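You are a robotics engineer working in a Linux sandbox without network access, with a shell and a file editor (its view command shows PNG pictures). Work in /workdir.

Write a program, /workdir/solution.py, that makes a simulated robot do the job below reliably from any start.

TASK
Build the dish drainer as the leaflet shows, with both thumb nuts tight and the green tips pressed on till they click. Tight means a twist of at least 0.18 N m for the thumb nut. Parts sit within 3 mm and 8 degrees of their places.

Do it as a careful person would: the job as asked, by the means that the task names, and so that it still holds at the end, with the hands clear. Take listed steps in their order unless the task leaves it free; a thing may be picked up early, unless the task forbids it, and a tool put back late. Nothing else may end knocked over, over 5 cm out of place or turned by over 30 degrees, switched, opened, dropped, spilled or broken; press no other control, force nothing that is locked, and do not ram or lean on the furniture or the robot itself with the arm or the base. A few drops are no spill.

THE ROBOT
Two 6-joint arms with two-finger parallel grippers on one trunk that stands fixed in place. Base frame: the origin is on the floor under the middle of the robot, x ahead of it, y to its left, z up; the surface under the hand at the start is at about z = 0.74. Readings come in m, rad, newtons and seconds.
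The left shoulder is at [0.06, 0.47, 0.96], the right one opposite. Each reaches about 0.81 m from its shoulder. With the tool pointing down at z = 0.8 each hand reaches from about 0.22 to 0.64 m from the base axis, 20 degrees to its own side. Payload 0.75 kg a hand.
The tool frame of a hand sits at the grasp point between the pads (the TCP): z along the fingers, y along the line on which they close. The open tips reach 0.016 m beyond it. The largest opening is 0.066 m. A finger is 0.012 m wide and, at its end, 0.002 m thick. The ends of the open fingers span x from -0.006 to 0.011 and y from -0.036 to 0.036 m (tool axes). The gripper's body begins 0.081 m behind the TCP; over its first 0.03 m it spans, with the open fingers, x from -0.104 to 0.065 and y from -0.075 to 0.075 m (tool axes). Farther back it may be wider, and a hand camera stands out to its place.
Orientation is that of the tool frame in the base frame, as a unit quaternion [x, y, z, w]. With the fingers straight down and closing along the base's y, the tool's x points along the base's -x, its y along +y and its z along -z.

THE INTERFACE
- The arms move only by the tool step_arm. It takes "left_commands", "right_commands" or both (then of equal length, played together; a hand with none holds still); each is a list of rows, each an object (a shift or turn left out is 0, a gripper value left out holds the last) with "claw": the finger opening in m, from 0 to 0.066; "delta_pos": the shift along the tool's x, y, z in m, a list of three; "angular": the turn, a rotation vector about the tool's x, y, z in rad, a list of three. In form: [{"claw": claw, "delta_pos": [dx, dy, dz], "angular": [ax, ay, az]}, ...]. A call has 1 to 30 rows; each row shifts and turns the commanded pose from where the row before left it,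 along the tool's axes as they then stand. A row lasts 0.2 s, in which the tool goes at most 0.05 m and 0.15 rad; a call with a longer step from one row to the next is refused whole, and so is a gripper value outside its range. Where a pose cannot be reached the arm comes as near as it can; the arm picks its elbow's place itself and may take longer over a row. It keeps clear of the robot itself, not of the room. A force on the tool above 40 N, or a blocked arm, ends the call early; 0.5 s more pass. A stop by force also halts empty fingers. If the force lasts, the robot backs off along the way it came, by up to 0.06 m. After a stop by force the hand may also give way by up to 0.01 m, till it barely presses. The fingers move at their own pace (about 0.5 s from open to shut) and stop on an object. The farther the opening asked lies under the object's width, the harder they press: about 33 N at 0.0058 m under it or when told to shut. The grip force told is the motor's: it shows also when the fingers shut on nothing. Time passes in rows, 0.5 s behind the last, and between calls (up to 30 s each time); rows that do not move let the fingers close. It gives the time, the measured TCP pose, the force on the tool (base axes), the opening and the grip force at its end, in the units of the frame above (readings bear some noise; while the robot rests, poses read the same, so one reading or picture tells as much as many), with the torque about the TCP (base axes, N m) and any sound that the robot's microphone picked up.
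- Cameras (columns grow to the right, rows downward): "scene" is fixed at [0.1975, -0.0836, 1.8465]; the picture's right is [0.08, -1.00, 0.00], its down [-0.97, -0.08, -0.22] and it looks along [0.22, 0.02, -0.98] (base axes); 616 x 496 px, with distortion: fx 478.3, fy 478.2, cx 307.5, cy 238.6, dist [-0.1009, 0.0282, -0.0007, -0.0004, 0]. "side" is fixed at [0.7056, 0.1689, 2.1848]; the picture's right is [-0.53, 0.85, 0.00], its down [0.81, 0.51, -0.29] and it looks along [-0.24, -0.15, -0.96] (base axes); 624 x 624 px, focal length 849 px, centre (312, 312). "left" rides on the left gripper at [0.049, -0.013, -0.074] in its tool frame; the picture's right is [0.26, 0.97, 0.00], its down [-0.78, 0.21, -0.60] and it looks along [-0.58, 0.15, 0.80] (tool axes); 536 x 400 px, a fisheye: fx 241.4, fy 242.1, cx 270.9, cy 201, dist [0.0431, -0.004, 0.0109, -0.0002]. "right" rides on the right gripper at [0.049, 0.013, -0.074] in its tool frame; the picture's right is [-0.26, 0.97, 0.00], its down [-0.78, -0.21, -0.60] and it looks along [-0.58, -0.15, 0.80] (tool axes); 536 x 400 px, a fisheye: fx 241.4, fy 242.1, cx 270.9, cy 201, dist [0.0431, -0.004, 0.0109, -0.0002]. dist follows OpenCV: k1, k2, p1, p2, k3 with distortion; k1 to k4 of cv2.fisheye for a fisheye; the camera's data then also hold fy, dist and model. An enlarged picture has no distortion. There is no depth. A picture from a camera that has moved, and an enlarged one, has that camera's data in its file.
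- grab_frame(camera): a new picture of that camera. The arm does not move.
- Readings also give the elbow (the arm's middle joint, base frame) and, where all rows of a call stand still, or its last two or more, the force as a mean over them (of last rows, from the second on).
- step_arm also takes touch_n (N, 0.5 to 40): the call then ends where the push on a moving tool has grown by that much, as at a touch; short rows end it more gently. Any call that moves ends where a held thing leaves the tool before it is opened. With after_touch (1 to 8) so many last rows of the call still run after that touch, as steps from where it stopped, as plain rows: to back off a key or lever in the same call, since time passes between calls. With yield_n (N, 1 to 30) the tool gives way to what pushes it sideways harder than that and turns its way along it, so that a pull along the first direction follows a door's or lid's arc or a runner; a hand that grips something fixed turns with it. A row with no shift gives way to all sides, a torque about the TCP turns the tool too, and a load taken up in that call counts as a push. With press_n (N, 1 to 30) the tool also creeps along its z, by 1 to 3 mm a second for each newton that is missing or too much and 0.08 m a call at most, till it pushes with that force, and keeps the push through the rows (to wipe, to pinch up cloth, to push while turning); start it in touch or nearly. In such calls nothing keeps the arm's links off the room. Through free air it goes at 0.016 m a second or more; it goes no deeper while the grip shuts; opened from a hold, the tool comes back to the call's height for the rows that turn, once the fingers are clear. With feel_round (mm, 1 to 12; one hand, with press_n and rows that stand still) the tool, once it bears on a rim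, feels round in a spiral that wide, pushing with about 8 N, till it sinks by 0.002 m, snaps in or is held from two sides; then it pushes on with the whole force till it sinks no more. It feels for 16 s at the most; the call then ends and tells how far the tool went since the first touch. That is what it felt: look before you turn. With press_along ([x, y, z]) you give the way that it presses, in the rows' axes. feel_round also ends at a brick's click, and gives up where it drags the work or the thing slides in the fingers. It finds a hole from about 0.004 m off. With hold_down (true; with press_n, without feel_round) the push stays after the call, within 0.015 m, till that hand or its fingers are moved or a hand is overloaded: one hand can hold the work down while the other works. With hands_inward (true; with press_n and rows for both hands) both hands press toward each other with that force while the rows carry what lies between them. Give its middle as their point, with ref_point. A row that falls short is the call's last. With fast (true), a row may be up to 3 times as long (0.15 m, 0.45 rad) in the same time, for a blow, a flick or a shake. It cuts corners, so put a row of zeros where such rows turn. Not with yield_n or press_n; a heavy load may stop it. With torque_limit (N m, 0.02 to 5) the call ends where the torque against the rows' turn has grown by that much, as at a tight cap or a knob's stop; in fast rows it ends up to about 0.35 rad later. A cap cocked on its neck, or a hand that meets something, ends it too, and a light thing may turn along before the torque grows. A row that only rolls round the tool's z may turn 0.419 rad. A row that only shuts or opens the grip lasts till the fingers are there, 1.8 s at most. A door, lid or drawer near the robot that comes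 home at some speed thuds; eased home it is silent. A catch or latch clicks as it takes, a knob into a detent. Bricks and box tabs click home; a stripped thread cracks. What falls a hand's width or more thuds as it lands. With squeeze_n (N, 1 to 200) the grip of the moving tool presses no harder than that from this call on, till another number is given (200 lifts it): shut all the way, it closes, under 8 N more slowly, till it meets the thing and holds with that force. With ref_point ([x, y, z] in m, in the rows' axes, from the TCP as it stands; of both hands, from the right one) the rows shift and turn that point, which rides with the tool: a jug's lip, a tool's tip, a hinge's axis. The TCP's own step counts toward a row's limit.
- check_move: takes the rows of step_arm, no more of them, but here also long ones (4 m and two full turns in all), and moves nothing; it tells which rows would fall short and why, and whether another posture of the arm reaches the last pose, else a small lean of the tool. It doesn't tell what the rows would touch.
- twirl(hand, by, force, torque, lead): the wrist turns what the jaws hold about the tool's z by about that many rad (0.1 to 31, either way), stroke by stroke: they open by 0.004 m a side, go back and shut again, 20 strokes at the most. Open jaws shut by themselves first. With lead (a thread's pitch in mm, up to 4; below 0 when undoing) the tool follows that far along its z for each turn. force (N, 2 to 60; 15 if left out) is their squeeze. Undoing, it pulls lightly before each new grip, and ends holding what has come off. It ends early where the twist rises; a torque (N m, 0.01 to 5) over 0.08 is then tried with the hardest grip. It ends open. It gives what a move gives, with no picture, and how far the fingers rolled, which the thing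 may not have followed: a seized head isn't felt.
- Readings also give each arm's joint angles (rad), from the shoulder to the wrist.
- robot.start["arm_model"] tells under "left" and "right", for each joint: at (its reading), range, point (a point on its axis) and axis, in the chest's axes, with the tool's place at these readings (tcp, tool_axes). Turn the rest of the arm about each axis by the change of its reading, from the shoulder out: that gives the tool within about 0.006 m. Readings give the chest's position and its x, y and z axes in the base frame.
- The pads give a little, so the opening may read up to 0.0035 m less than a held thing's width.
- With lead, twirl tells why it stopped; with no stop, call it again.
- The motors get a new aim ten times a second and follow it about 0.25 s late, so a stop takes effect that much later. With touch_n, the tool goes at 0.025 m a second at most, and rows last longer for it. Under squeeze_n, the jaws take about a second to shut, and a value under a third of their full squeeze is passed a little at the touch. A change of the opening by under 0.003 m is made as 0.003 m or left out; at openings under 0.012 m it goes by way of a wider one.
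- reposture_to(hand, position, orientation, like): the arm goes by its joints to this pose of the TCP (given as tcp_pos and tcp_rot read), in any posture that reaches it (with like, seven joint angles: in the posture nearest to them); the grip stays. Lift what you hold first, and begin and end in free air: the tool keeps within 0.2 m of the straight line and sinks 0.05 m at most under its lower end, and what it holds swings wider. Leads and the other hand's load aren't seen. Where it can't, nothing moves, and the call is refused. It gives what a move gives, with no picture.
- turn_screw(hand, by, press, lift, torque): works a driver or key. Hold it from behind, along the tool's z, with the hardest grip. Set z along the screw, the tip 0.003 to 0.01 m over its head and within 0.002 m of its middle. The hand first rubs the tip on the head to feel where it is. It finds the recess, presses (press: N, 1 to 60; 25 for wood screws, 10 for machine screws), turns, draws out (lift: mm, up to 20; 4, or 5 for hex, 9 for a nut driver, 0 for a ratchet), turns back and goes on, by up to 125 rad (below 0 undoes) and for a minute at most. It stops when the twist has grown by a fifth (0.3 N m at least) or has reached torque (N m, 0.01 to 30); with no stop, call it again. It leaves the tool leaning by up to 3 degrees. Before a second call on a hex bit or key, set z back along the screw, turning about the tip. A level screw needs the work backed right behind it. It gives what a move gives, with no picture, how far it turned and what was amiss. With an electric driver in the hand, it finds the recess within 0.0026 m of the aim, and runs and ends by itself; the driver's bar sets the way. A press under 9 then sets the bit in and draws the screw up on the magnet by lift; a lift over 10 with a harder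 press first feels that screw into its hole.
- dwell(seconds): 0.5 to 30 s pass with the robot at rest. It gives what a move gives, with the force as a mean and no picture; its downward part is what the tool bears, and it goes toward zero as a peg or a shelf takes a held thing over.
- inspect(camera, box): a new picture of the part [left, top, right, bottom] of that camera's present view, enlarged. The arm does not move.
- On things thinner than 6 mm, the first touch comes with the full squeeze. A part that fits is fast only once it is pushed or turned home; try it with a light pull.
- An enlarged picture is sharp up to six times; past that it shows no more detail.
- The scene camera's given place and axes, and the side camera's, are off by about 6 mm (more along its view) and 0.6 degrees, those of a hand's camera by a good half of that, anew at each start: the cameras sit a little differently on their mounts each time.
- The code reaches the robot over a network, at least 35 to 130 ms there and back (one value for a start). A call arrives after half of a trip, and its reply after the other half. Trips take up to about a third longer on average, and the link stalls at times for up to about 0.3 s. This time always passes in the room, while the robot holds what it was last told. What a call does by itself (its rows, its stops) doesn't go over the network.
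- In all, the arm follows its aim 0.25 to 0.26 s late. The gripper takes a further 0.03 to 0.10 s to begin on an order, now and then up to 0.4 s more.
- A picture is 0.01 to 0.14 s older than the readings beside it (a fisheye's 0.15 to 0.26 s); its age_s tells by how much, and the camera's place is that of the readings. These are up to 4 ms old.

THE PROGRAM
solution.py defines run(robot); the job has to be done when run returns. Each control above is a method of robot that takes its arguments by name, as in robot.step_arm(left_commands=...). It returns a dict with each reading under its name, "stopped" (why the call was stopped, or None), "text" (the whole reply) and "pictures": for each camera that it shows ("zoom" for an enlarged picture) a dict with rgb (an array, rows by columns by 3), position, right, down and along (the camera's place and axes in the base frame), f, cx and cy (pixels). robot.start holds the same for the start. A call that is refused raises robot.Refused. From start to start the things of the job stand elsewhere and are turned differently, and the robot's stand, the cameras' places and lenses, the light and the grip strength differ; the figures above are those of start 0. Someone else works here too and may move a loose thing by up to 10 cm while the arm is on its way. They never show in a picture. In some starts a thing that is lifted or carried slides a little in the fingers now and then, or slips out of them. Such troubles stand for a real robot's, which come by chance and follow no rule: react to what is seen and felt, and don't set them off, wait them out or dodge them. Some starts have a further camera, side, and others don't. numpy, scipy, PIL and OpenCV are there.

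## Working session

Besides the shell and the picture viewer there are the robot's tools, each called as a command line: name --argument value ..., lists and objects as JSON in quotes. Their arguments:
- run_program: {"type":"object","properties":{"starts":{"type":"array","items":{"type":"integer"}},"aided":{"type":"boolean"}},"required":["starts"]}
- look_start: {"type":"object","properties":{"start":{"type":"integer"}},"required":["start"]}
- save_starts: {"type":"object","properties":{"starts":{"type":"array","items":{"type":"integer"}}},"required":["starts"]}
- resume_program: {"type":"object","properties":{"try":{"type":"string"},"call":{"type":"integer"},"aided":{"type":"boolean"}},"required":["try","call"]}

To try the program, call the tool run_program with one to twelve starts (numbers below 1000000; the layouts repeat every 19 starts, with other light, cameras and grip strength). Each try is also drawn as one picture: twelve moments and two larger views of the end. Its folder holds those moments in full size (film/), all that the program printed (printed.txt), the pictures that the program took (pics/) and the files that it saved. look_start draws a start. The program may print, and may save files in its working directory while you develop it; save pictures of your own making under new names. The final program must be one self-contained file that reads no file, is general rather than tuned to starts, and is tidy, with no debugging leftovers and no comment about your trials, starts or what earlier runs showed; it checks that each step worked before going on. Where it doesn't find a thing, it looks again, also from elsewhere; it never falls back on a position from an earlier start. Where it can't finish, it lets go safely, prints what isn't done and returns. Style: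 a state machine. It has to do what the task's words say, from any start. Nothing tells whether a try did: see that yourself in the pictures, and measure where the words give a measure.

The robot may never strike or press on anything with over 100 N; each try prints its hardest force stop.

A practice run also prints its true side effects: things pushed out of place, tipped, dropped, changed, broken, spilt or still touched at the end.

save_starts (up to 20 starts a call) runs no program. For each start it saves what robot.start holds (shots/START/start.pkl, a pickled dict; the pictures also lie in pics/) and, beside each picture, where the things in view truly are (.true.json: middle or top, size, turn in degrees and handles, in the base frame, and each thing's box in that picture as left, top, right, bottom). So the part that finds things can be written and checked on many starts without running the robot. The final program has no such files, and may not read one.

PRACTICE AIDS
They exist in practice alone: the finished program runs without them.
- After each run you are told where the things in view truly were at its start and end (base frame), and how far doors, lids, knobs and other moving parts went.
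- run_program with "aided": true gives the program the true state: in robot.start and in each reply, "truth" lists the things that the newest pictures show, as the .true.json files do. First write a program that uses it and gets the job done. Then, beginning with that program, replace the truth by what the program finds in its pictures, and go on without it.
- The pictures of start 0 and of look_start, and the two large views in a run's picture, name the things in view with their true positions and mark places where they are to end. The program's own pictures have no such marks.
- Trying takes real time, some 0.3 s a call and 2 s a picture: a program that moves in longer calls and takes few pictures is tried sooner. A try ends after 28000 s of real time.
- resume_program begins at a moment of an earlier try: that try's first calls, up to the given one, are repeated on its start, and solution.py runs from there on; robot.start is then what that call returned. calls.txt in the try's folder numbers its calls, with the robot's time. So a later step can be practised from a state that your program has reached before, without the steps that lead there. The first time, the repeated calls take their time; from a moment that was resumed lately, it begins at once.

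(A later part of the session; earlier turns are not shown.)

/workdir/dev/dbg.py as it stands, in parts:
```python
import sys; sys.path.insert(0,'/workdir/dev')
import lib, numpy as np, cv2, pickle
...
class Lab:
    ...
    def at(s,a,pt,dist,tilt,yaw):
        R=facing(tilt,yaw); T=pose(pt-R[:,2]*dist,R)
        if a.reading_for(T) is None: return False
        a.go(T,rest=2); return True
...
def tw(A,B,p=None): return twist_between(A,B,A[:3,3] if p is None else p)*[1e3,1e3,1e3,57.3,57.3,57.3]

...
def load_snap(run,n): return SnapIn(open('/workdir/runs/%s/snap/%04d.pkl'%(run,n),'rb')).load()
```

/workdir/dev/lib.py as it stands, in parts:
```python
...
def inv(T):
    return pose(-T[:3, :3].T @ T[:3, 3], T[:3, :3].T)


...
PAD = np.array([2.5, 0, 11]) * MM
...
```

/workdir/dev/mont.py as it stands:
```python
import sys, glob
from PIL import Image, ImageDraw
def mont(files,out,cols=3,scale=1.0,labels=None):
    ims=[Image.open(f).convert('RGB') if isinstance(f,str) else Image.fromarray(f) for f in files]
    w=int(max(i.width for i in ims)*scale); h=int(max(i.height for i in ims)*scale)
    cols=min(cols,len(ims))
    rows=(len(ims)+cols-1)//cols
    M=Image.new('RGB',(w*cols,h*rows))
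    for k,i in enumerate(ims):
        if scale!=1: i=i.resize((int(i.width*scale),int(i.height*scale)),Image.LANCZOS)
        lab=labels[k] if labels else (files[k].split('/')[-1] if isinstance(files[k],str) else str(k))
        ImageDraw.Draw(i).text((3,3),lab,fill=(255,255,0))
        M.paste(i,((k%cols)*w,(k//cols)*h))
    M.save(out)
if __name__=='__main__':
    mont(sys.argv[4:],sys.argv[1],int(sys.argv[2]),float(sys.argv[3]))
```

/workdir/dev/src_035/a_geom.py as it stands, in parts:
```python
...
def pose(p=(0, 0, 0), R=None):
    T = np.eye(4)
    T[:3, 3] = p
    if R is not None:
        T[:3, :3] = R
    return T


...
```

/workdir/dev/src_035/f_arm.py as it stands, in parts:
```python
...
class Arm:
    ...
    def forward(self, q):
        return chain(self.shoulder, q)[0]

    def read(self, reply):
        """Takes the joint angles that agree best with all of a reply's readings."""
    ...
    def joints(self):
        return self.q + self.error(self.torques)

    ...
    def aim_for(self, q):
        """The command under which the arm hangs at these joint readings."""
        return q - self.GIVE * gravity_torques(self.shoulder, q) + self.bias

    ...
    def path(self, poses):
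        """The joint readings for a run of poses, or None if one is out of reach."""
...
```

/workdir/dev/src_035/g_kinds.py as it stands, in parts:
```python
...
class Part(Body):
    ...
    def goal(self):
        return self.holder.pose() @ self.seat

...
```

run_program --starts '[40,41,42,43,44,45,46,47,48,49,50,51]'

```text
start 40: the program ran to its end; ended at 1370 s after 784 calls; force stops 0; side effects: none; picture: runs/035_start40/film.png
truly, at the start (base frame, m): dish drainer base middle [0.4, 0.008, 0.752], turned -83.0 degrees; plate hoop middle [0.381, 0.426, 0.793], turned -94.0 degrees; plate hoop middle [0.378, 0.382, 0.793], turned -94.0 degrees; plate hoop middle [0.375, 0.338, 0.793], turned -94.0 degrees; plate hoop middle [0.372, 0.294, 0.793], turned -94.0 degrees; plate hoop middle [0.369, 0.25, 0.793], turned -94.0 degrees; bottle peg middle [0.333, -0.23, 0.801], turned -90.0 degrees; bottle peg middle [0.395, -0.23, 0.801], turned -90.0 degrees; bottle peg middle [0.457, -0.23, 0.801], turned -90.0 degrees; bottle peg middle [0.519, -0.23, 0.801], turned -90.0 degrees; rail post middle [0.528, -0.345, 0.818], turned -90.0 degrees; rail post middle [0.468, -0.345, 0.818], turned -90.0 degrees; cloth rail middle [0.428, -0.405, 0.774], turned 0.0 degrees; cutlery cup middle [0.518, 0.382, 0.8], turned -94.0 degrees; cup divider middle [0.508, 0.267, 0.795], turned -4.0 degrees; peg tip middle [0.323, -0.287, 0.771], turned -90.0 degrees
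truly, at the end (base frame, m): dish drainer base middle [0.402, 0.005, 0.752], turned -84.0 degrees; plate hoop middle [0.355, 0.146, 0.795], turned -84.0 degrees; plate hoop middle [0.359, 0.111, 0.795], turned -83.0 degrees; plate hoop middle [0.364, 0.073, 0.795], turned -84.0 degrees; plate hoop middle [0.367, 0.041, 0.795], turned -84.0 degrees; plate hoop middle [0.371, 0.006, 0.795], turned -84.0 degrees; bottle peg middle [0.334, -0.133, 0.803], turned -83.0 degrees; bottle peg middle [0.325, -0.053, 0.803], turned -54.0 degrees; bottle peg middle [0.401, -0.126, 0.803], turned -71.0 degrees; bottle peg middle [0.392, -0.046, 0.803], turned -72.0 degrees; rail post middle [0.49, -0.02, 0.82], turned 5.0 degrees; rail post middle [0.47, 0.163, 0.82], turned 95.0 degrees; cloth rail middle [0.481, 0.071, 0.878], turned 97.0 degrees; cutlery cup middle [0.479, -0.103, 0.787], turned -84.0 degrees; cup divider middle [0.478, -0.103, 0.802], turned -84.0 degrees; peg tip middle [0.334, -0.133, 0.859], turned -68.0 degrees
Setback in check: the hoop is 3.3 mm and 4 degrees off its place

start 41: the program ran to its end; ended at 1283 s after 735 calls; force stops 0; side effects: none; picture: runs/035_start41/film.png
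truly, at the start (base frame, m): dish drainer base middle [0.466, 0.003, 0.752], turned -91.0 degrees; plate hoop middle [0.368, 0.415, 0.793], turned -90.0 degrees; plate hoop middle [0.368, 0.371, 0.793], turned -90.0 degrees; plate hoop middle [0.368, 0.327, 0.793], turned -90.0 degrees; plate hoop middle [0.368, 0.283, 0.793], turned -90.0 degrees; plate hoop middle [0.368, 0.239, 0.793], turned -90.0 degrees; bottle peg middle [0.315, -0.236, 0.801], turned -94.0 degrees; bottle peg middle [0.377, -0.24, 0.801], turned -94.0 degrees; bottle peg middle [0.438, -0.244, 0.801], turned -94.0 degrees; bottle peg middle [0.5, -0.247, 0.801], turned -94.0 degrees; rail post middle [0.502, -0.363, 0.818], turned -94.0 degrees; rail post middle [0.442, -0.359, 0.818], turned -94.0 degrees; cloth rail middle [0.399, -0.416, 0.774], turned -4.0 degrees; cutlery cup middle [0.508, 0.38, 0.8], turned -90.0 degrees; cup divider middle [0.505, 0.265, 0.795], turned 0.0 degrees; peg tip middle [0.301, -0.292, 0.771], turned -94.0 degrees
truly, at the end (base frame, m): dish drainer base middle [0.36, -0.011, 0.752], turned -97.0 degrees; plate hoop middle [0.368, 0.415, 0.793], turned -90.0 degrees; plate hoop middle [0.43, 0.275, 0.765], turned 118.0 degrees; plate hoop middle [0.339, 0.067, 0.795], turned -97.0 degrees; plate hoop middle [0.335, 0.033, 0.795], turned -97.0 degrees; plate hoop middle [0.33, -0.002, 0.795], turned -97.0 degrees; bottle peg middle [0.315, -0.236, 0.801], turned -94.0 degrees; bottle peg middle [0.377, -0.24, 0.801], turned -94.0 degrees; bottle peg middle [0.438, -0.244, 0.801], turned -94.0 degrees; bottle peg middle [0.5, -0.247, 0.801], turned -94.0 degrees; rail post middle [0.44, -0.057, 0.82], turned -10.0 degrees; rail post middle [0.462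, 0.127, 0.82], turned 81.0 degrees; cloth rail middle [0.452, 0.035, 0.878], turned 83.0 degrees; cutlery cup middle [0.412, -0.133, 0.787], turned -97.0 degrees; cup divider middle [0.411, -0.133, 0.802], turned -97.0 degrees; peg tip middle [0.301, -0.292, 0.771], turned -94.0 degrees
Setback in set_down: stopped in row 6 (left hand): the held thing left the tool; the commanded pose is now the measured one
Setback in check: the hoop is 2.8 mm and 4 degrees off its place
Setback in fetch: stopped in row 8 (left hand): the held thing left the tool; the commanded pose is now the measured one
Setback in fetch: the hoop is not where it was
Setback in fetch: no hand has a way to hold the hoop
Setback in fetch: no hand has a way to hold the hoop
Setback in fetch: no hand has a way to hold the hoop
Setback in fetch: no hand has a way to hold the hoop
Setback in fetch: no hand has a way to hold the hoop
Setback in fetch: no hand has a way to hold the hoop

start 42: the program ran to its end; ended at 1319 s after 751 calls; force stops 0; side effects: none; picture: runs/035_start42/film.png
truly, at the start (base frame, m): dish drainer base middle [0.448, 0.014, 0.752], turned -93.0 degrees; plate hoop middle [0.383, 0.415, 0.793], turned -90.0 degrees; plate hoop middle [0.383, 0.371, 0.793], turned -90.0 degrees; plate hoop middle [0.383, 0.327, 0.793], turned -90.0 degrees; plate hoop middle [0.382, 0.283, 0.793], turned -90.0 degrees; plate hoop middle [0.382, 0.239, 0.793], turned -90.0 degrees; bottle peg middle [0.315, -0.242, 0.801], turned -88.0 degrees; bottle peg middle [0.377, -0.24, 0.801], turned -88.0 degrees; bottle peg middle [0.439, -0.238, 0.801], turned -88.0 degrees; bottle peg middle [0.501, -0.235, 0.801], turned -88.0 degrees; rail post middle [0.514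, -0.35, 0.818], turned -88.0 degrees; rail post middle [0.454, -0.352, 0.818], turned -88.0 degrees; cloth rail middle [0.416, -0.414, 0.774], turned 2.0 degrees; cutlery cup middle [0.523, 0.38, 0.8], turned -90.0 degrees; cup divider middle [0.519, 0.265, 0.795], turned 0.0 degrees; peg tip middle [0.307, -0.3, 0.771], turned -88.0 degrees
truly, at the end (base frame, m): dish drainer base middle [0.45, 0.01, 0.752], turned -94.0 degrees; plate hoop middle [0.43, 0.157, 0.795], turned -94.0 degrees; plate hoop middle [0.427, 0.122, 0.795], turned -94.0 degrees; plate hoop middle [0.425, 0.087, 0.795], turned -94.0 degrees; plate hoop middle [0.422, 0.052, 0.795], turned -94.0 degrees; plate hoop middle [0.419, 0.017, 0.795], turned -94.0 degrees; bottle peg middle [0.359, -0.114, 0.803], turned -80.0 degrees; bottle peg middle [0.364, -0.034, 0.803], turned -65.0 degrees; bottle peg middle [0.425, -0.118, 0.803], turned -80.0 degrees; bottle peg middle [0.431, -0.039, 0.803], turned -82.0 degrees; rail post middle [0.532, -0.031, 0.82], turned -8.0 degrees; rail post middle [0.545, 0.153, 0.82], turned 83.0 degrees; cloth rail middle [0.539, 0.06, 0.878], turned 86.0 degrees; cutlery cup middle [0.506, -0.11, 0.787], turned -94.0 degrees; cup divider middle [0.506, -0.11, 0.802], turned -94.0 degrees; peg tip middle [0.358, -0.114, 0.858], turned -63.0 degrees

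start 43: the program ran to its end; ended at 1263 s after 756 calls; force stops 0; side effects: none; picture: runs/035_start43/film.png
truly, at the start (base frame, m): dish drainer base middle [0.45, 0.0, 0.752], turned -95.0 degrees; plate hoop middle [0.368, 0.415, 0.793], turned -90.0 degrees; plate hoop middle [0.368, 0.371, 0.793], turned -90.0 degrees; plate hoop middle [0.368, 0.327, 0.793], turned -90.0 degrees; plate hoop middle [0.368, 0.283, 0.793], turned -90.0 degrees; plate hoop middle [0.368, 0.239, 0.793], turned -90.0 degrees; bottle peg middle [0.333, -0.25, 0.801], turned -89.0 degrees; bottle peg middle [0.395, -0.25, 0.801], turned -89.0 degrees; bottle peg middle [0.457, -0.249, 0.801], turned -89.0 degrees; bottle peg middle [0.519, -0.248, 0.801], turned -89.0 degrees; rail post middle [0.53, -0.363, 0.818], turned -89.0 degrees; rail post middle [0.47, -0.364, 0.818], turned -89.0 degrees; cloth rail middle [0.431, -0.424, 0.774], turned 1.0 degrees; cutlery cup middle [0.508, 0.38, 0.8], turned -90.0 degrees; cup divider middle [0.505, 0.265, 0.795], turned 0.0 degrees; peg tip middle [0.324, -0.308, 0.771], turned -89.0 degrees
truly, at the end (base frame, m): dish drainer base middle [0.448, -0.003, 0.752], turned -95.0 degrees; plate hoop middle [0.431, 0.145, 0.795], turned -95.0 degrees; plate hoop middle [0.428, 0.11, 0.795], turned -95.0 degrees; plate hoop middle [0.425, 0.075, 0.795], turned -95.0 degrees; plate hoop middle [0.421, 0.04, 0.795], turned -95.0 degrees; plate hoop middle [0.418, 0.005, 0.795], turned -95.0 degrees; bottle peg middle [0.355, -0.124, 0.803], turned -66.0 degrees; bottle peg middle [0.363, -0.045, 0.803], turned -65.0 degrees; bottle peg middle [0.422, -0.13, 0.803], turned -82.0 degrees; bottle peg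 middle [0.429, -0.051, 0.803], turned -66.0 degrees; rail post middle [0.53, -0.045, 0.82], turned -8.0 degrees; rail post middle [0.546, 0.139, 0.82], turned 82.0 degrees; cloth rail middle [0.539, 0.047, 0.878], turned 85.0 degrees; cutlery cup middle [0.503, -0.122, 0.787], turned -95.0 degrees; cup divider middle [0.502, -0.123, 0.802], turned -95.0 degrees; peg tip middle [0.355, -0.125, 0.859], turned -69.0 degrees

start 44: the program ran to its end; ended at 1265 s after 749 calls; force stops 0; side effects: none; picture: runs/035_start44/film.png
truly, at the start (base frame, m): dish drainer base middle [0.443, -0.111, 0.752], turned -89.0 degrees; plate hoop middle [0.418, 0.319, 0.793], turned -87.0 degrees; plate hoop middle [0.42, 0.275, 0.793], turned -87.0 degrees; plate hoop middle [0.423, 0.231, 0.793], turned -87.0 degrees; plate hoop middle [0.425, 0.187, 0.793], turned -87.0 degrees; plate hoop middle [0.428, 0.143, 0.793], turned -87.0 degrees; bottle peg middle [0.377, -0.343, 0.801], turned -87.0 degrees; bottle peg middle [0.439, -0.34, 0.801], turned -87.0 degrees; bottle peg middle [0.501, -0.336, 0.801], turned -87.0 degrees; bottle peg middle [0.562, -0.333, 0.801], turned -87.0 degrees; rail post middle [0.578, -0.447, 0.818], turned -87.0 degrees; rail post middle [0.518, -0.45, 0.818], turned -87.0 degrees; cloth rail middle [0.481, -0.512, 0.774], turned 3.0 degrees; cutlery cup middle [0.56, 0.292, 0.8], turned -87.0 degrees; cup divider middle [0.563, 0.177, 0.795], turned 3.0 degrees; peg tip middle [0.37, -0.401, 0.771], turned -87.0 degrees
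truly, at the end (base frame, m): dish drainer base middle [0.439, -0.104, 0.752], turned -87.0 degrees; plate hoop middle [0.401, 0.039, 0.795], turned -87.0 degrees; plate hoop middle [0.403, 0.004, 0.795], turned -87.0 degrees; plate hoop middle [0.405, -0.031, 0.795], turned -87.0 degrees; plate hoop middle [0.406, -0.066, 0.795], turned -87.0 degrees; plate hoop middle [0.408, -0.101, 0.795], turned -87.0 degrees; bottle peg middle [0.363, -0.238, 0.803], turned -55.0 degrees; bottle peg middle [0.36, -0.158, 0.803], turned -56.0 degrees; bottle peg middle [0.43, -0.235, 0.803], turned -71.0 degrees; bottle peg middle [0.427, -0.155, 0.803], turned -57.0 degrees; rail post middle [0.525, -0.135, 0.82], turned -91.0 degrees; rail post middle [0.517, 0.05, 0.82], turned 0.0 degrees; cloth rail middle [0.521, -0.043, 0.878], turned 93.0 degrees; cutlery cup middle [0.51, -0.216, 0.787], turned -87.0 degrees; cup divider middle [0.509, -0.216, 0.802], turned -87.0 degrees; peg tip middle [0.363, -0.238, 0.859], turned -55.0 degrees

start 45: the program ran to its end; ended at 1359 s after 774 calls; force stops 0; side effects: none; picture: runs/035_start45/film.png
truly, at the start (base frame, m): dish drainer base middle [0.447, -0.104, 0.752], turned -94.0 degrees; plate hoop middle [0.418, 0.315, 0.793], turned -90.0 degrees; plate hoop middle [0.418, 0.271, 0.793], turned -90.0 degrees; plate hoop middle [0.418, 0.227, 0.793], turned -90.0 degrees; plate hoop middle [0.418, 0.183, 0.793], turned -90.0 degrees; plate hoop middle [0.418, 0.139, 0.793], turned -90.0 degrees; bottle peg middle [0.381, -0.348, 0.801], turned -90.0 degrees; bottle peg middle [0.443, -0.348, 0.801], turned -90.0 degrees; bottle peg middle [0.505, -0.348, 0.801], turned -90.0 degrees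; bottle peg middle [0.567, -0.348, 0.801], turned -90.0 degrees; rail post middle [0.576, -0.463, 0.818], turned -90.0 degrees; rail post middle [0.516, -0.463, 0.818], turned -90.0 degrees; cloth rail middle [0.476, -0.523, 0.774], turned 0.0 degrees; cutlery cup middle [0.558, 0.28, 0.8], turned -90.0 degrees; cup divider middle [0.555, 0.165, 0.795], turned 0.0 degrees; peg tip middle [0.371, -0.405, 0.771], turned -90.0 degrees
truly, at the end (base frame, m): dish drainer base middle [0.446, -0.102, 0.752], turned -92.0 degrees; plate hoop middle [0.42, 0.044, 0.795], turned -92.0 degrees; plate hoop middle [0.42, 0.006, 0.795], turned -92.0 degrees; plate hoop middle [0.418, -0.026, 0.795], turned -92.0 degrees; plate hoop middle [0.417, -0.061, 0.795], turned -92.0 degrees; plate hoop middle [0.416, -0.096, 0.795], turned -92.0 degrees; bottle peg middle [0.361, -0.23, 0.803], turned -77.0 degrees; bottle peg middle [0.363, -0.149, 0.803], turned -60.0 degrees; bottle peg middle [0.427, -0.232, 0.803], turned -74.0 degrees; bottle peg middle [0.43, -0.152, 0.803], turned -44.0 degrees; rail post middle [0.53, -0.14, 0.82], turned -95.0 degrees; rail post middle [0.536, 0.045, 0.82], turned 86.0 degrees; cloth rail middle [0.533, -0.047, 0.878], turned 89.0 degrees; cutlery cup middle [0.508, -0.219, 0.787], turned -92.0 degrees; cup divider middle [0.508, -0.219, 0.802], turned -92.0 degrees; peg tip middle [0.361, -0.23, 0.859], turned -80.0 degrees
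Setback in fetch: the tip is not where it was

start 46: the program ran to its end; ended at 1281 s after 757 calls; force stops 0; side effects: none; picture: runs/035_start46/film.png
truly, at the start (base frame, m): dish drainer base middle [0.45, -0.046, 0.752], turned -83.0 degrees; plate hoop middle [0.418, 0.365, 0.793], turned -90.0 degrees; plate hoop middle [0.418, 0.321, 0.793], turned -90.0 degrees; plate hoop middle [0.418, 0.277, 0.793], turned -90.0 degrees; plate hoop middle [0.418, 0.233, 0.793], turned -90.0 degrees; plate hoop middle [0.418, 0.189, 0.793], turned -90.0 degrees; bottle peg middle [0.383, -0.28, 0.801], turned -90.0 degrees; bottle peg middle [0.445, -0.28, 0.801], turned -90.0 degrees; bottle peg middle [0.507, -0.28, 0.801], turned -90.0 degrees; bottle peg middle [0.569, -0.28, 0.801], turned -90.0 degrees; rail post middle [0.578, -0.395, 0.818], turned -90.0 degrees; rail post middle [0.518, -0.395, 0.818], turned -90.0 degrees; cloth rail middle [0.478, -0.455, 0.774], turned 0.0 degrees; cutlery cup middle [0.558, 0.33, 0.8], turned -90.0 degrees; cup divider middle [0.555, 0.215, 0.795], turned 0.0 degrees; peg tip middle [0.373, -0.337, 0.771], turned -90.0 degrees
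truly, at the end (base frame, m): dish drainer base middle [0.451, -0.055, 0.752], turned -88.0 degrees; plate hoop middle [0.414, 0.089, 0.795], turned -87.0 degrees; plate hoop middle [0.416, 0.054, 0.795], turned -87.0 degrees; plate hoop middle [0.417, 0.019, 0.795], turned -87.0 degrees; plate hoop middle [0.418, -0.016, 0.795], turned -87.0 degrees; plate hoop middle [0.42, -0.051, 0.795], turned -87.0 degrees; bottle peg middle [0.374, -0.188, 0.803], turned -75.0 degrees; bottle peg middle [0.371, -0.108, 0.803], turned -74.0 degrees; bottle peg middle [0.441, -0.185, 0.803], turned -89.0 degrees; bottle peg middle [0.438, -0.105, 0.803], turned -56.0 degrees; rail post middle [0.537, -0.087, 0.82], turned 0.0 degrees; rail post middle [0.529, 0.099, 0.82], turned 90.0 degrees; cloth rail middle [0.534, 0.007, 0.878], turned 92.0 degrees; cutlery cup middle [0.52, -0.168, 0.787], turned -88.0 degrees; cup divider middle [0.521, -0.168, 0.802], turned -88.0 degrees; peg tip middle [0.374, -0.188, 0.859], turned -75.0 degrees

start 47: the program ran to its end; ended at 527 s after 285 calls; force stops 0; side effects: none; picture: runs/035_start47/film.png
truly, at the start (base frame, m): dish drainer base middle [0.416, 0.001, 0.752], turned -93.0 degrees; plate hoop middle [0.393, 0.428, 0.793], turned -98.0 degrees; plate hoop middle [0.387, 0.384, 0.793], turned -98.0 degrees; plate hoop middle [0.38, 0.34, 0.793], turned -98.0 degrees; plate hoop middle [0.374, 0.297, 0.793], turned -98.0 degrees; plate hoop middle [0.367, 0.253, 0.793], turned -98.0 degrees; bottle peg middle [0.311, -0.251, 0.801], turned -90.0 degrees; bottle peg middle [0.373, -0.251, 0.801], turned -90.0 degrees; bottle peg middle [0.435, -0.251, 0.801], turned -90.0 degrees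; bottle peg middle [0.497, -0.251, 0.801], turned -90.0 degrees; rail post middle [0.506, -0.366, 0.818], turned -90.0 degrees; rail post middle [0.446, -0.366, 0.818], turned -90.0 degrees; cloth rail middle [0.406, -0.426, 0.774], turned 0.0 degrees; cutlery cup middle [0.527, 0.372, 0.8], turned -98.0 degrees; cup divider middle [0.507, 0.259, 0.795], turned -8.0 degrees; peg tip middle [0.301, -0.308, 0.771], turned -90.0 degrees
truly, at the end (base frame, m): dish drainer base middle [0.373, -0.019, 0.752], turned -102.0 degrees; plate hoop middle [0.393, 0.428, 0.793], turned -98.0 degrees; plate hoop middle [0.387, 0.384, 0.793], turned -98.0 degrees; plate hoop middle [0.38, 0.34, 0.793], turned -98.0 degrees; plate hoop middle [0.374, 0.297, 0.793], turned -98.0 degrees; plate hoop middle [0.367, 0.253, 0.793], turned -98.0 degrees; bottle peg middle [0.311, -0.251, 0.801], turned -90.0 degrees; bottle peg middle [0.373, -0.251, 0.801], turned -90.0 degrees; bottle peg middle [0.435, -0.251, 0.801], turned -90.0 degrees; bottle peg middle [0.497, -0.251, 0.801], turned -90.0 degrees; rail post middle [0.448, -0.072, 0.82], turned -12.0 degrees; rail post middle [0.488, 0.109, 0.82], turned 75.0 degrees; cloth rail middle [0.469, 0.019, 0.878], turned 78.0 degrees; cutlery cup middle [0.527, 0.372, 0.8], turned -98.0 degrees; cup divider middle [0.507, 0.259, 0.795], turned -8.0 degrees; peg tip middle [0.301, -0.308, 0.771], turned -90.0 degrees
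Setback in fetch: the thumb nut is not where it was
Setback in fetch: the fingers did not get round the thumb nut
Setback in fetch: the thumb nut is not where it was
Setback in search: the right hand found no free way
Setback in search: the right hand found no free way
Setback in search: the right hand found no free way
Setback in search: the right hand found no free way
Setback in search: the right hand found no free way
Setback in finish: the right hand found no free way

start 48: the program ran to its end; ended at 844 s after 422 calls; force stops 0; side effects: none; picture: runs/035_start48/film.png
truly, at the start (base frame, m): dish drainer base middle [0.449, -0.042, 0.752], turned -93.0 degrees; plate hoop middle [0.37, 0.366, 0.793], turned -83.0 degrees; plate hoop middle [0.375, 0.323, 0.793], turned -83.0 degrees; plate hoop middle [0.381, 0.279, 0.793], turned -83.0 degrees; plate hoop middle [0.386, 0.235, 0.793], turned -83.0 degrees; plate hoop middle [0.392, 0.192, 0.793], turned -83.0 degrees; bottle peg middle [0.34, -0.305, 0.801], turned -90.0 degrees; bottle peg middle [0.402, -0.305, 0.801], turned -90.0 degrees; bottle peg middle [0.464, -0.305, 0.801], turned -90.0 degrees; bottle peg middle [0.526, -0.304, 0.801], turned -90.0 degrees; rail post middle [0.536, -0.419, 0.818], turned -90.0 degrees; rail post middle [0.476, -0.419, 0.818], turned -90.0 degrees; cloth rail middle [0.436, -0.48, 0.774], turned 0.0 degrees; cutlery cup middle [0.513, 0.349, 0.8], turned -83.0 degrees; cup divider middle [0.524, 0.234, 0.795], turned 7.0 degrees; peg tip middle [0.331, -0.362, 0.771], turned -90.0 degrees
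truly, at the end (base frame, m): dish drainer base middle [0.349, -0.031, 0.752], turned -93.0 degrees; plate hoop middle [0.37, 0.366, 0.793], turned -83.0 degrees; plate hoop middle [0.375, 0.323, 0.793], turned -83.0 degrees; plate hoop middle [0.381, 0.279, 0.793], turned -83.0 degrees; plate hoop middle [0.386, 0.235, 0.793], turned -83.0 degrees; plate hoop middle [0.392, 0.192, 0.793], turned -83.0 degrees; bottle peg middle [0.34, -0.305, 0.801], turned -90.0 degrees; bottle peg middle [0.402, -0.305, 0.801], turned -90.0 degrees; bottle peg middle [0.464, -0.305, 0.801], turned -90.0 degrees; bottle peg middle [0.526, -0.304, 0.801], turned -90.0 degrees; rail post middle [0.433, -0.07, 0.82], turned -6.0 degrees; rail post middle [0.441, 0.115, 0.82], turned 84.0 degrees; cloth rail middle [0.438, 0.023, 0.878], turned 87.0 degrees; cutlery cup middle [0.409, -0.149, 0.787], turned -93.0 degrees; cup divider middle [0.3, 0.052, 0.789], turned 0.0 degrees; peg tip middle [0.331, -0.362, 0.771], turned -90.0 degrees
Setback in hand_over: stopped in row 24 (left hand): the held thing left the tool; the commanded pose is now the measured one
Setback in search: the divider is nowhere to be seen

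start 49: the program ran to its end; ended at 1336 s after 806 calls; force stops 0; side effects: none; picture: runs/035_start49/film.png
truly, at the start (base frame, m): dish drainer base middle [0.456, -0.05, 0.752], turned -95.0 degrees; plate hoop middle [0.425, 0.376, 0.793], turned -93.0 degrees; plate hoop middle [0.423, 0.332, 0.793], turned -93.0 degrees; plate hoop middle [0.42, 0.288, 0.793], turned -93.0 degrees; plate hoop middle [0.418, 0.244, 0.793], turned -93.0 degrees; plate hoop middle [0.415, 0.2, 0.793], turned -93.0 degrees; bottle peg middle [0.365, -0.294, 0.801], turned -94.0 degrees; bottle peg middle [0.426, -0.298, 0.801], turned -94.0 degrees; bottle peg middle [0.488, -0.302, 0.801], turned -94.0 degrees; bottle peg middle [0.55, -0.306, 0.801], turned -94.0 degrees; rail post middle [0.552, -0.421, 0.818], turned -94.0 degrees; rail post middle [0.492, -0.417, 0.818], turned -94.0 degrees; cloth rail middle [0.448, -0.475, 0.774], turned -4.0 degrees; cutlery cup middle [0.563, 0.333, 0.8], turned -93.0 degrees; cup divider middle [0.554, 0.218, 0.795], turned -3.0 degrees; peg tip middle [0.351, -0.35, 0.771], turned -94.0 degrees
truly, at the end (base frame, m): dish drainer base middle [0.455, -0.048, 0.752], turned -94.0 degrees; plate hoop middle [0.434, 0.099, 0.795], turned -94.0 degrees; plate hoop middle [0.432, 0.064, 0.795], turned -94.0 degrees; plate hoop middle [0.43, 0.029, 0.795], turned -94.0 degrees; plate hoop middle [0.427, -0.006, 0.795], turned -94.0 degrees; plate hoop middle [0.425, -0.041, 0.795], turned -94.0 degrees; bottle peg middle [0.365, -0.172, 0.803], turned -81.0 degrees; bottle peg middle [0.37, -0.092, 0.803], turned -66.0 degrees; bottle peg middle [0.432, -0.176, 0.803], turned -80.0 degrees;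 bottle peg middle [0.437, -0.096, 0.803], turned -62.0 degrees; rail post middle [0.538, -0.088, 0.82], turned -7.0 degrees; rail post middle [0.55, 0.096, 0.82], turned 83.0 degrees; cloth rail middle [0.544, 0.004, 0.878], turned 87.0 degrees; cutlery cup middle [0.513, -0.166, 0.787], turned -94.0 degrees; cup divider middle [0.512, -0.166, 0.802], turned -94.0 degrees; peg tip middle [0.365, -0.172, 0.858], turned -80.0 degrees
Setback in fetch: stopped in row 6 (left hand): the held thing left the tool; the commanded pose is now the measured one
Setback in check: the hoop is 2.9 mm and 3 degrees off its place

start 50: the program ran to its end; ended at 1376 s after 790 calls; force stops 0; side effects: none; picture: runs/035_start50/film.png
truly, at the start (base frame, m): dish drainer base middle [0.424, -0.002, 0.752], turned -96.0 degrees; plate hoop middle [0.368, 0.415, 0.793], turned -90.0 degrees; plate hoop middle [0.368, 0.371, 0.793], turned -90.0 degrees; plate hoop middle [0.368, 0.327, 0.793], turned -90.0 degrees; plate hoop middle [0.368, 0.283, 0.793], turned -90.0 degrees; plate hoop middle [0.368, 0.239, 0.793], turned -90.0 degrees; bottle peg middle [0.303, -0.245, 0.801], turned -90.0 degrees; bottle peg middle [0.365, -0.246, 0.801], turned -90.0 degrees; bottle peg middle [0.427, -0.246, 0.801], turned -90.0 degrees; bottle peg middle [0.489, -0.246, 0.801], turned -90.0 degrees; rail post middle [0.498, -0.361, 0.818], turned -90.0 degrees; rail post middle [0.438, -0.361, 0.818], turned -90.0 degrees; cloth rail middle [0.398, -0.421, 0.774], turned 0.0 degrees; cutlery cup middle [0.508, 0.38, 0.8], turned -90.0 degrees; cup divider middle [0.505, 0.265, 0.795], turned 0.0 degrees; peg tip middle [0.293, -0.302, 0.771], turned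 -90.0 degrees
truly, at the end (base frame, m): dish drainer base middle [0.422, 0.001, 0.752], turned -95.0 degrees; plate hoop middle [0.404, 0.148, 0.795], turned -95.0 degrees; plate hoop middle [0.401, 0.113, 0.795], turned -95.0 degrees; plate hoop middle [0.398, 0.078, 0.795], turned -95.0 degrees; plate hoop middle [0.395, 0.043, 0.795], turned -95.0 degrees; plate hoop middle [0.392, 0.008, 0.795], turned -95.0 degrees; bottle peg middle [0.329, -0.122, 0.803], turned -82.0 degrees; bottle peg middle [0.336, -0.042, 0.803], turned -84.0 degrees; bottle peg middle [0.396, -0.127, 0.803], turned -85.0 degrees; bottle peg middle [0.403, -0.048, 0.803], turned -68.0 degrees; rail post middle [0.503, -0.042, 0.82], turned -8.0 degrees; rail post middle [0.519, 0.143, 0.82], turned 83.0 degrees; cloth rail middle [0.512, 0.051, 0.878], turned 85.0 degrees; cutlery cup middle [0.477, -0.12, 0.787], turned -95.0 degrees; cup divider middle [0.477, -0.12, 0.802], turned -95.0 degrees; peg tip middle [0.329, -0.122, 0.859], turned -78.0 degrees
Setback in fetch: the thumb nut is not where it was

start 51: the program ran to its end; ended at 1296 s after 748 calls; force stops 0; side effects: none; picture: runs/035_start51/film.png
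truly, at the start (base frame, m): dish drainer base middle [0.436, 0.008, 0.752], turned -93.0 degrees; plate hoop middle [0.368, 0.415, 0.793], turned -90.0 degrees; plate hoop middle [0.368, 0.371, 0.793], turned -90.0 degrees; plate hoop middle [0.368, 0.327, 0.793], turned -90.0 degrees; plate hoop middle [0.368, 0.283, 0.793], turned -90.0 degrees; plate hoop middle [0.368, 0.239, 0.793], turned -90.0 degrees; bottle peg middle [0.329, -0.238, 0.801], turned -97.0 degrees; bottle peg middle [0.391, -0.245, 0.801], turned -97.0 degrees; bottle peg middle [0.452, -0.253, 0.801], turned -97.0 degrees; bottle peg middle [0.514, -0.26, 0.801], turned -97.0 degrees; rail post middle [0.509, -0.375, 0.818], turned -97.0 degrees; rail post middle [0.45, -0.368, 0.818], turned -97.0 degrees; cloth rail middle [0.403, -0.423, 0.774], turned -7.0 degrees; cutlery cup middle [0.508, 0.38, 0.8], turned -90.0 degrees; cup divider middle [0.505, 0.265, 0.795], turned 0.0 degrees; peg tip middle [0.312, -0.294, 0.771], turned -97.0 degrees
truly, at the end (base frame, m): dish drainer base middle [0.43, 0.011, 0.752], turned -92.0 degrees; plate hoop middle [0.405, 0.157, 0.795], turned -92.0 degrees; plate hoop middle [0.403, 0.122, 0.795], turned -92.0 degrees; plate hoop middle [0.402, 0.087, 0.795], turned -92.0 degrees; plate hoop middle [0.401, 0.052, 0.795], turned -92.0 degrees; plate hoop middle [0.4, 0.014, 0.795], turned -92.0 degrees; bottle peg middle [0.343, -0.116, 0.803], turned -92.0 degrees; bottle peg middle [0.346, -0.036, 0.803], turned -62.0 degrees; bottle peg middle [0.41, -0.119, 0.803], turned -80.0 degrees; bottle peg middle [0.413, -0.039, 0.803], turned -36.0 degrees; rail post middle [0.513, -0.028, 0.82], turned -5.0 degrees; rail post middle [0.52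, 0.157, 0.82], turned 86.0 degrees; cloth rail middle [0.518, 0.065, 0.878], turned 88.0 degrees; cutlery cup middle [0.491, -0.107, 0.787], turned -92.0 degrees; cup divider middle [0.49, -0.108, 0.802], turned -93.0 degrees; peg tip middle [0.343, -0.116, 0.858], turned -80.0 degrees
```

```bash
cd /workdir; for s in 40 45 51 49 41 42; do echo $s; awk '/== call/{p=$6} /seated/&&p=="hoop"{print}' runs/035_start$s/out.txt | sed 's/  */ /g; s/\[ /[/g'; done; grep -n "SETBACK" runs/035_start40/out.txt
```

```text
40
797 seated [-0.59 -0.49 -0.6 -0.14 0.05 0.01]
833 seated [-0.61 -0.01 -0.6 -0.05 0.08 0.01]
870 seated [0.07 0.18 -0.76 -0.02 3.66 0.1 ]
911 seated [-1.27 -0.46 -0.59 0. 3.12 0.02]
948 seated [-0.69 -0.07 -0.61 0. 0.13 0.02]
984 seated [-0.94 0.08 -0.53 -0.01 0.36 0.21]
45
789 seated [0.63 -0.01 -2.1 -0.02 -0.04 -0.16]
829 seated [-0.75 -0.34 -0.26 -0.15 0.09 -0.03]
868 seated [-0.48 0.03 -0.28 -0.09 0.08 -0.01]
903 seated [-0.77 -0.16 -0.71 -0.06 3.41 -0.01]
939 seated [-0.55 0.44 -0.84 -0.05 0.1 -0.03]
51
771 seated [-0.77 -0.16 -0.35 -0.01 3.63 -0.07]
807 seated [-0.56 -0.05 -0.42 0.05 0.04 -0.03]
842 seated [-0.71 -0.18 -0.66 -0.01 0.09 -0.01]
878 seated [-0.49 1.4 -0.59 0.23 0.06 0.06]
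914 seated [-0.49 -0.04 -0.82 0.05 0.06 0.03]
49
789 seated [-0.54 -0.43 -0.55 -0.07 -0.02 -0.09]
823 seated [-0.91 0.01 -0.52 0.03 0.14 0.21]
857 seated [-1.32 -0.67 -0.68 -0.17 0.14 -0.02]
891 seated [-0.78 -0.29 -0.71 -0.09 0.24 0.03]
925 seated [-0.45 0.05 -0.85 -0.16 -2.75 0.06]
966 seated [-0.96 -0.12 -1.31 -0.14 0.27 0.09]
41
888 seated [0.34 0.62 -1.39 0.05 -0.16 -0.06]
922 seated [-0.46 0.01 -1.35 -0.08 0.01 0.02]
958 seated [-0.88 0.05 -0.65 -0.1 4.24 -0.03]
998 seated [-0.37 -0.23 -0.76 -0.09 0.05 0.05]
42
783 seated [-0.4 0.09 -0.43 0.05 -0.05 -0.04]
819 seated [-0.55 0.18 -0.49 -0.08 -0.06 -0.03]
855 seated [-0.87 -0.06 -0.45 -0.1 0.08 0.01]
892 seated [-0.49 0.21 -0.4 -0.06 0.11 0.01]
928 seated [-0.73 -0.12 -0.58 -0.1 0.04 -0.12]
407:870 SETBACK check the hoop is 3.3 mm and 4 degrees off its place
```

```bash
cd /workdir; for s in 40 45 51; do echo $s; awk '/== call/{p=$6} p=="hoop" && /right \[|home|seated|hover/{print}' runs/035_start$s/out.txt | grep -v "==" | sed 's/  */ /g; s/\[ /[/g' | cut -c1-100; done | head -70
```

```text
40
780 hover [1.04 -1.94 5.08]
790 right [-0.17 -0.57 -8.47] 0
792 home 3 [-0.29 -0.06 -18.79] [1.7 -1.3 6. ]
797 seated [-0.59 -0.49 -0.6 -0.14 0.05 0.01]
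816 hover [0.2 -2.42 7.41]
826 right [0.53 -0.7 -7.76] 0
828 home 3 [-0.43 0.34 -18.46] [0.3 -0.6 2.1]
833 seated [-0.61 -0.01 -0.6 -0.05 0.08 0.01]
852 hover [-0.96 -1.93 7.11]
862 right [0.54 -0.97 -7.68] 0
865 home 3 [-0.25 0.03 -18.5 ] [0.9 -1.1 5.4]
870 seated [0.07 0.18 -0.76 -0.02 3.66 0.1 ]
894 hover [-0.36 -1.43 7.35]
904 right [-0.86 -0.32 -9.03] 0
906 home 3 [-0.76 -0.26 -18.47] [1.4 -1.8 5.9]
911 seated [-1.27 -0.46 -0.59 0. 3.12 0.02]
931 hover [0.04 -3.49 7.36]
940 right [-0.83 -0.11 -7.9 ] 0
943 home 3 [-0.66 0.12 -17.68] [1.5 -2.2 1.4]
948 seated [-0.69 -0.07 -0.61 0. 0.13 0.02]
967 hover [1.36 -2.01 8.37]
977 right [-1.18 -0.86 -9.04] 0
980 home 3 [-0.72 -0.32 -18.26] [0.2 -0.6 7.5]
984 seated [-0.94 0.08 -0.53 -0.01 0.36 0.21]
45
772 hover [-1.71 -1.59 5.76]
782 right [0.47 0.31 -9.93] 0
784 home 3 [0.01 0.03 -17.49] [3. -7.4 9.8]
789 seated [0.63 -0.01 -2.1 -0.02 -0.04 -0.16]
811 hover [-0.5 -1.7 6. ]
821 right [-0. 0.33 -10.22] 0
824 home 3 [-0. -0.13 -18.32] [0.2 -1.3 9.2]
829 seated [-0.75 -0.34 -0.26 -0.15 0.09 -0.03]
851 hover [0.7 -2.02 4.12]
861 right [0.52 -0.41 -8.31] 0
863 home 3 [0.18 0.48 -18.15] [1.1 -0.4 7. ]
868 seated [-0.48 0.03 -0.28 -0.09 0.08 -0.01]
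887 hover [-0.67 -1.72 7.39]
896 right [-0.32 0.59 -8.84] 0
899 home 3 [-0.29 0.73 -18.27] [-1.4 2.9 3. ]
903 seated [-0.77 -0.16 -0.71 -0.06 3.41 -0.01]
922 hover [1.35 -1.49 7.38]
932 right [-0.1 0.43 -8.02] 0
935 home 3 [0.2 0.42 -17.47] [1.2 -1.5 1.9]
939 seated [-0.55 0.44 -0.84 -0.05 0.1 -0.03]
51
755 hover [-1.24 -3.3 6. ]
764 right [-0.72 0.56 -9.17] 0
767 home 3 [-0.56 0.66 -18.63] [-0.3 -0.2 5.3]
771 seated [-0.77 -0.16 -0.35 -0.01 3.63 -0.07]
790 hover [-1.93 -3.3 5.1 ]
800 right [0.12 -0.7 -9.49] 0
802 home 3 [-0.57 0.3 -18.36] [-0.3 1. 7.4]
807 seated [-0.56 -0.05 -0.42 0.05 0.04 -0.03]
826 hover [-1.02 -2.36 6.14]
836 right [-0.39 -0.09 -8.95] 0
838 home 3 [-0.6 0. -18.56] [0.9 -1.8 6. ]
842 seated [-0.71 -0.18 -0.66 -0.01 0.09 -0.01]
861 hover [-1.56 -3.19 6.35]
871 right [-0.58 -0.25 -8.76] 0
873 home 3 [-0.6 0. -18.34] [-0.2 0.1 4.9]
878 seated [-0.49 1.4 -0.59 0.23 0.06 0.06]
897 hover [-1.87 -3.99 6.85]
907 right [-1.14 -0.6 -8.61] 0
909 home 3 [-0.78 -0.2 -18.46] [-0.1 -1. 6.1]
914 seated [-0.49 -0.04 -0.82 0.05 0.06 0.03]
```

```bash
cd /workdir; cat > /tmp/q.py <<'EOF'
import sys; sys.path.insert(0,'/workdir/dev')
from dbg import *
import glob
for f in sorted(glob.glob('/workdir/runs/035_start*/out.txt')):
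    run=f.split('/')[-2]; L=open(f).read().splitlines()
    for i,l in enumerate(L):
        a=l.split()
        if '== call' in l and a[4]=='let_go' and a[5]=='hoop':
            j,_=load_snap(run,int(a[3])); p=j.part; arm=p.parent
            s=next((x for x in L[i:] if 'seated' in x),'')
            lean=float(s.replace('[',' ').replace(']',' ').split()[-2])
            G=p.goal(); t=tw(np.eye(4),inv(G)@p.pose()); top=at(inv(G)@p.pose(),[0,0,.088])*1e3
            aimT=arm.forward(arm.aim-arm.aim_for(arm.q)+arm.joints()); pull=G[:3,:3].T@(at(aimT,PAD)-at(arm.pose(),PAD))*1e3
            print(run[-2:],'%5.2f'%lean,'foot',t[:3].round(1),'rot',t[3:].round(1),'top',top[:2].round(1),'pull',pull.round(1),'x',G[:3,0].round(1)[:2])
EOF
python3 /tmp/q.py | sed 's/  */ /g; s/\[ /[/g'
```

```text
40 0.05 foot [0.1 -0.3 -0.8] rot [-0. -0. 0.] top [0. -0.3] pull [-2.4 -3.3 -10.9] x [-0.2 -1. ]
40 0.08 foot [-0.3 -0.4 -0.5] rot [-0.1 -0. -0.1] top [-0.4 -0.2] pull [-2.3 -2.9 -9.6] x [-0.2 -1. ]
40 3.66 foot [-0. -0.3 -0.5] rot [0.1 -0.1 -0.1] top [-0.2 -0.4] pull [-1.9 -3.3 -8.6] x [-0.2 -1. ]
40 3.12 foot [0.3 -0.8 -0.5] rot [-0.1 -0.1 -0.2] top [0.2 -0.6] pull [-3.4 -2. -9.7] x [-0.2 -1. ]
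40 0.13 foot [-0.1 -0.7 0.3] rot [-0.2 -0.1 -0.1] top [-0.3 -0.3] pull [-2.2 -2.9 -8.8] x [-0.2 -1. ]
40 0.36 foot [0.3 -0.7 -0.3] rot [-0. 0.2 0.2] top [0.7 -0.7] pull [-2.4 -3. -8.4] x [-0.2 -1. ]
41 -0.16 foot [-0.3 -0.9 -0.8] rot [-0.1 0.2 -0. ] top [0.1 -0.7] pull [-3.8 -1.2 -11.9] x [-0.1 -1. ]
41 0.01 foot [0.1 -0.3 -0.4] rot [-0.1 0.1 -0.1] top [0.2 -0.1] pull [-3.3 -2.7 -11.1] x [-0.1 -1. ]
41 4.24 foot [0.7 -0.6 -0.8] rot [-0.1 -0.2 -0.2] top [0.4 -0.5] pull [-3. -3. -9.6] x [-0.1 -1. ]
41 0.05 foot [-0.4 -0.3 -0.7] rot [-0.1 0. -0.1] top [-0.4 -0.1] pull [-2.9 -2.5 -9.9] x [-0.1 -1. ]
42 -0.05 foot [-0.2 -0.7 -0.3] rot [-0.1 0.1 -0.1] top [-0.1 -0.6] pull [-3.6 -1.4 -12.4] x [-0.1 -1. ]
42 -0.06 foot [0.1 -0.3 -0.5] rot [0. -0.1 0. ] top [0.1 -0.4] pull [-3.8 -1.6 -11.2] x [-0.1 -1. ]
42 0.08 foot [0.4 0.1 -0.4] rot [-0. -0.1 0.1] top [0.2 0.1] pull [-3.5 -2.8 -10.2] x [-0.1 -1. ]
42 0.11 foot [0.4 -0.2 -0.6] rot [-0. -0.2 -0. ] top [0.2 -0.2] pull [-3.1 -2.8 -8.7] x [-0.1 -1. ]
42 0.04 foot [0.6 -0.2 -0.6] rot [-0.2 0.1 0. ] top [0.8 0. ] pull [-4.2 -2.4 -8. ] x [-0.1 -1. ]
43 0.11 foot [0.8 0.6 -0.4] rot [0. -0.1 -0. ] top [0.6 0.5] pull [-3.3 -3.6 -12.2] x [-0.2 -1. ]
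43 -0.02 foot [0.1 0.6 -0.5] rot [-0.1 0.1 -0.1] top [0.2 0.8] pull [-2.6 -4.4 -11.2] x [-0.2 -1. ]
43 0.13 foot [-0.1 0.9 0.1] rot [0.2 0.1 0. ] top [0. 0.6] pull [-1.9 -4.5 -9.6] x [-0.2 -1. ]
43 0.09 foot [0.2 0.1 0.1] rot [0.1 -0.1 0.1] top [0.1 -0.1] pull [-2.1 -3.6 -9.8] x [-0.2 -1. ]
43 -2.38 foot [0.4 0.3 -0.5] rot [-0.1 0.2 0.1] top [0.6 0.4] pull [-2.7 -4. -8.2] x [-0.2 -1. ]
44 0.21 foot [1. -0.1 0.8] rot [-0.2 0.1 -0.2] top [1.2 0.1] pull [-4.3 -3.1 -15.4] x [0. -1.]
44 -0.02 foot [0.4 0.2 -0.2] rot [-0.3 0.4 -0.1] top [1. 0.6] pull [-4.4 -2.9 -13.3] x [0. -1.]
44 0.28 foot [0.3 -0.1 -0.3] rot [0.1 0.2 0.1] top [0.7 -0.2] pull [-3.8 -2.8 -12.1] x [0. -1.]
44 0.34 foot [0.7 -0. -0.7] rot [-0.3 0.2 -0.1] top [1. 0.5] pull [-4.1 -3.5 -10.6] x [0. -1.]
44 0.13 foot [-0.5 -0.3 -0.6] rot [-0.1 0.1 -0.2] top [-0.3 -0.1] pull [-3.1 -2.4 -9.8] x [0. -1.]
45 -0.04 foot [-0. 0. 0.5] rot [0. 0.1 -0. ] top [0.1 0. ] pull [-3.6 -2.7 -15.1] x [-0. -1.]
45 0.09 foot [0.1 -0. -0.3] rot [-0.1 0.1 0. ] top [0.3 0.2] pull [-3.8 -2.5 -13.3] x [-0. -1.]
45 0.08 foot [-0.5 0.2 -0.2] rot [-0. 0.3 0.1] top [-0.1 0.2] pull [-2.8 -3.4 -11.5] x [-0. -1.]
45 3.41 foot [-0.7 -0.3 -0.3] rot [0. -0.2 0.1] top [-1. -0.3] pull [-2.2 -2.3 -10.8] x [-0. -1.]
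45 0.10 foot [-0.4 0.2 0.5] rot [0.1 0.1 0. ] top [-0.3 -0. ] pull [-2.4 -3.3 -9.7] x [-0. -1.]
46 0.06 foot [-0.2 0.5 -0.8] rot [-0.1 0. 0.2] top [-0.2 0.6] pull [-3.1 -3.2 -12.3] x [-0. -1.]
46 -0.07 foot [0.1 -0.3 -0.3] rot [0.2 -0. -0. ] top [0.1 -0.6] pull [-3.6 -1.8 -11. ] x [-0. -1.]
46 -0.02 foot [0.5 -0.7 -0.2] rot [-0.1 -0. 0.1] top [0.4 -0.6] pull [-4.4 -0.9 -10.7] x [-0. -1.]
46 0.14 foot [0.1 0. -0.1] rot [0.2 0.1 0. ] top [0.3 -0.2] pull [-4.2 -1.4 -9. ] x [-0. -1.]
46 0.17 foot [0.1 -0.3 -0.7] rot [-0.1 0.2 0.1] top [0.3 -0.2] pull [-3.1 -2.9 -7.9] x [-0. -1.]
49 -0.02 foot [-0.7 -0.4 -0.6] rot [-0. 0.2 -0.1] top [-0.3 -0.3] pull [-2.1 -3.1 -12.4] x [-0.2 -1. ]
49 0.14 foot [-0.5 -0.5 -0.6] rot [-0.2 0.3 0.1] top [-0.1 -0.2] pull [-2.7 -2.8 -11.4] x [-0.1 -1. ]
49 0.14 foot [-0.8 -0.2 0.6] rot [-0. 0.2 -0.1] top [-0.5 -0.2] pull [-1.8 -3.4 -10.5] x [-0.2 -1. ]
49 0.24 foot [0.1 0.3 -0.8] rot [0.1 -0.1 -0. ] top [0. 0.1] pull [-2.2 -3.9 -9.4] x [-0.2 -1. ]
49 -2.75 foot [0.1 -0.3 -0.2] rot [-0.1 -0.2 0.1] top [-0.2 -0.1] pull [-1.6 -3.5 -8.8] x [-0.2 -1. ]
49 0.27 foot [0.6 -0.3 0.1] rot [0.1 -0.2 0.1] top [0.2 -0.4] pull [-1.5 -0.4 -7.2] x [-0.2 -1. ]
50 -0.04 foot [-0.2 -0. -1.6] rot [-0.1 0.2 0.2] top [0.1 0.1] pull [-2. -3.9 -11.6] x [-0.2 -1. ]
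50 0.14 foot [-0. -0.3 -0.8] rot [-0.1 0.1 0.1] top [0.2 -0.1] pull [-2. -3.9 -11.5] x [-0.2 -1. ]
50 0.10 foot [0.1 -0.1 -0.6] rot [-0.1 0.1 -0.1] top [0.2 0. ] pull [-1.9 -4. -9.9] x [-0.2 -1. ]
50 0.01 foot [-0.2 -0.2 -0.3] rot [-0.2 -0. 0. ] top [-0.2 0.2] pull [-1.9 -3.8 -10.3] x [-0.2 -1. ]
50 0.19 foot [0.7 -0.2 -0.3] rot [-0.2 -0.2 -0.1] top [0.5 0.2] pull [-1.8 -4.3 -9.4] x [-0.2 -1. ]
51 3.63 foot [-0.7 -0.6 -0.6] rot [0.1 -0.1 0. ] top [-0.8 -0.6] pull [-2. -2.3 -12.3] x [-0.2 -1. ]
51 0.04 foot [-0.3 -0.6 -0.4] rot [0. 0.2 -0. ] top [-0. -0.6] pull [-3.1 -2.3 -11.6] x [-0.2 -1. ]
51 0.09 foot [-0. -0.6 -0.6] rot [0.1 0. 0.2] top [0. -0.7] pull [-3.3 -2. -10.6] x [-0.2 -1. ]
51 0.06 foot [-0. -0.6 -0.3] rot [-0.1 0.1 0. ] top [0.1 -0.5] pull [-3.1 -2.5 -9.8] x [-0.2 -1. ]
51 0.06 foot [0.2 -0.8 -0.5] rot [-0. -0. 0.1] top [0.1 -0.7] pull [-1.6 -3.3 -8.8] x [-0.2 -1. ]
```

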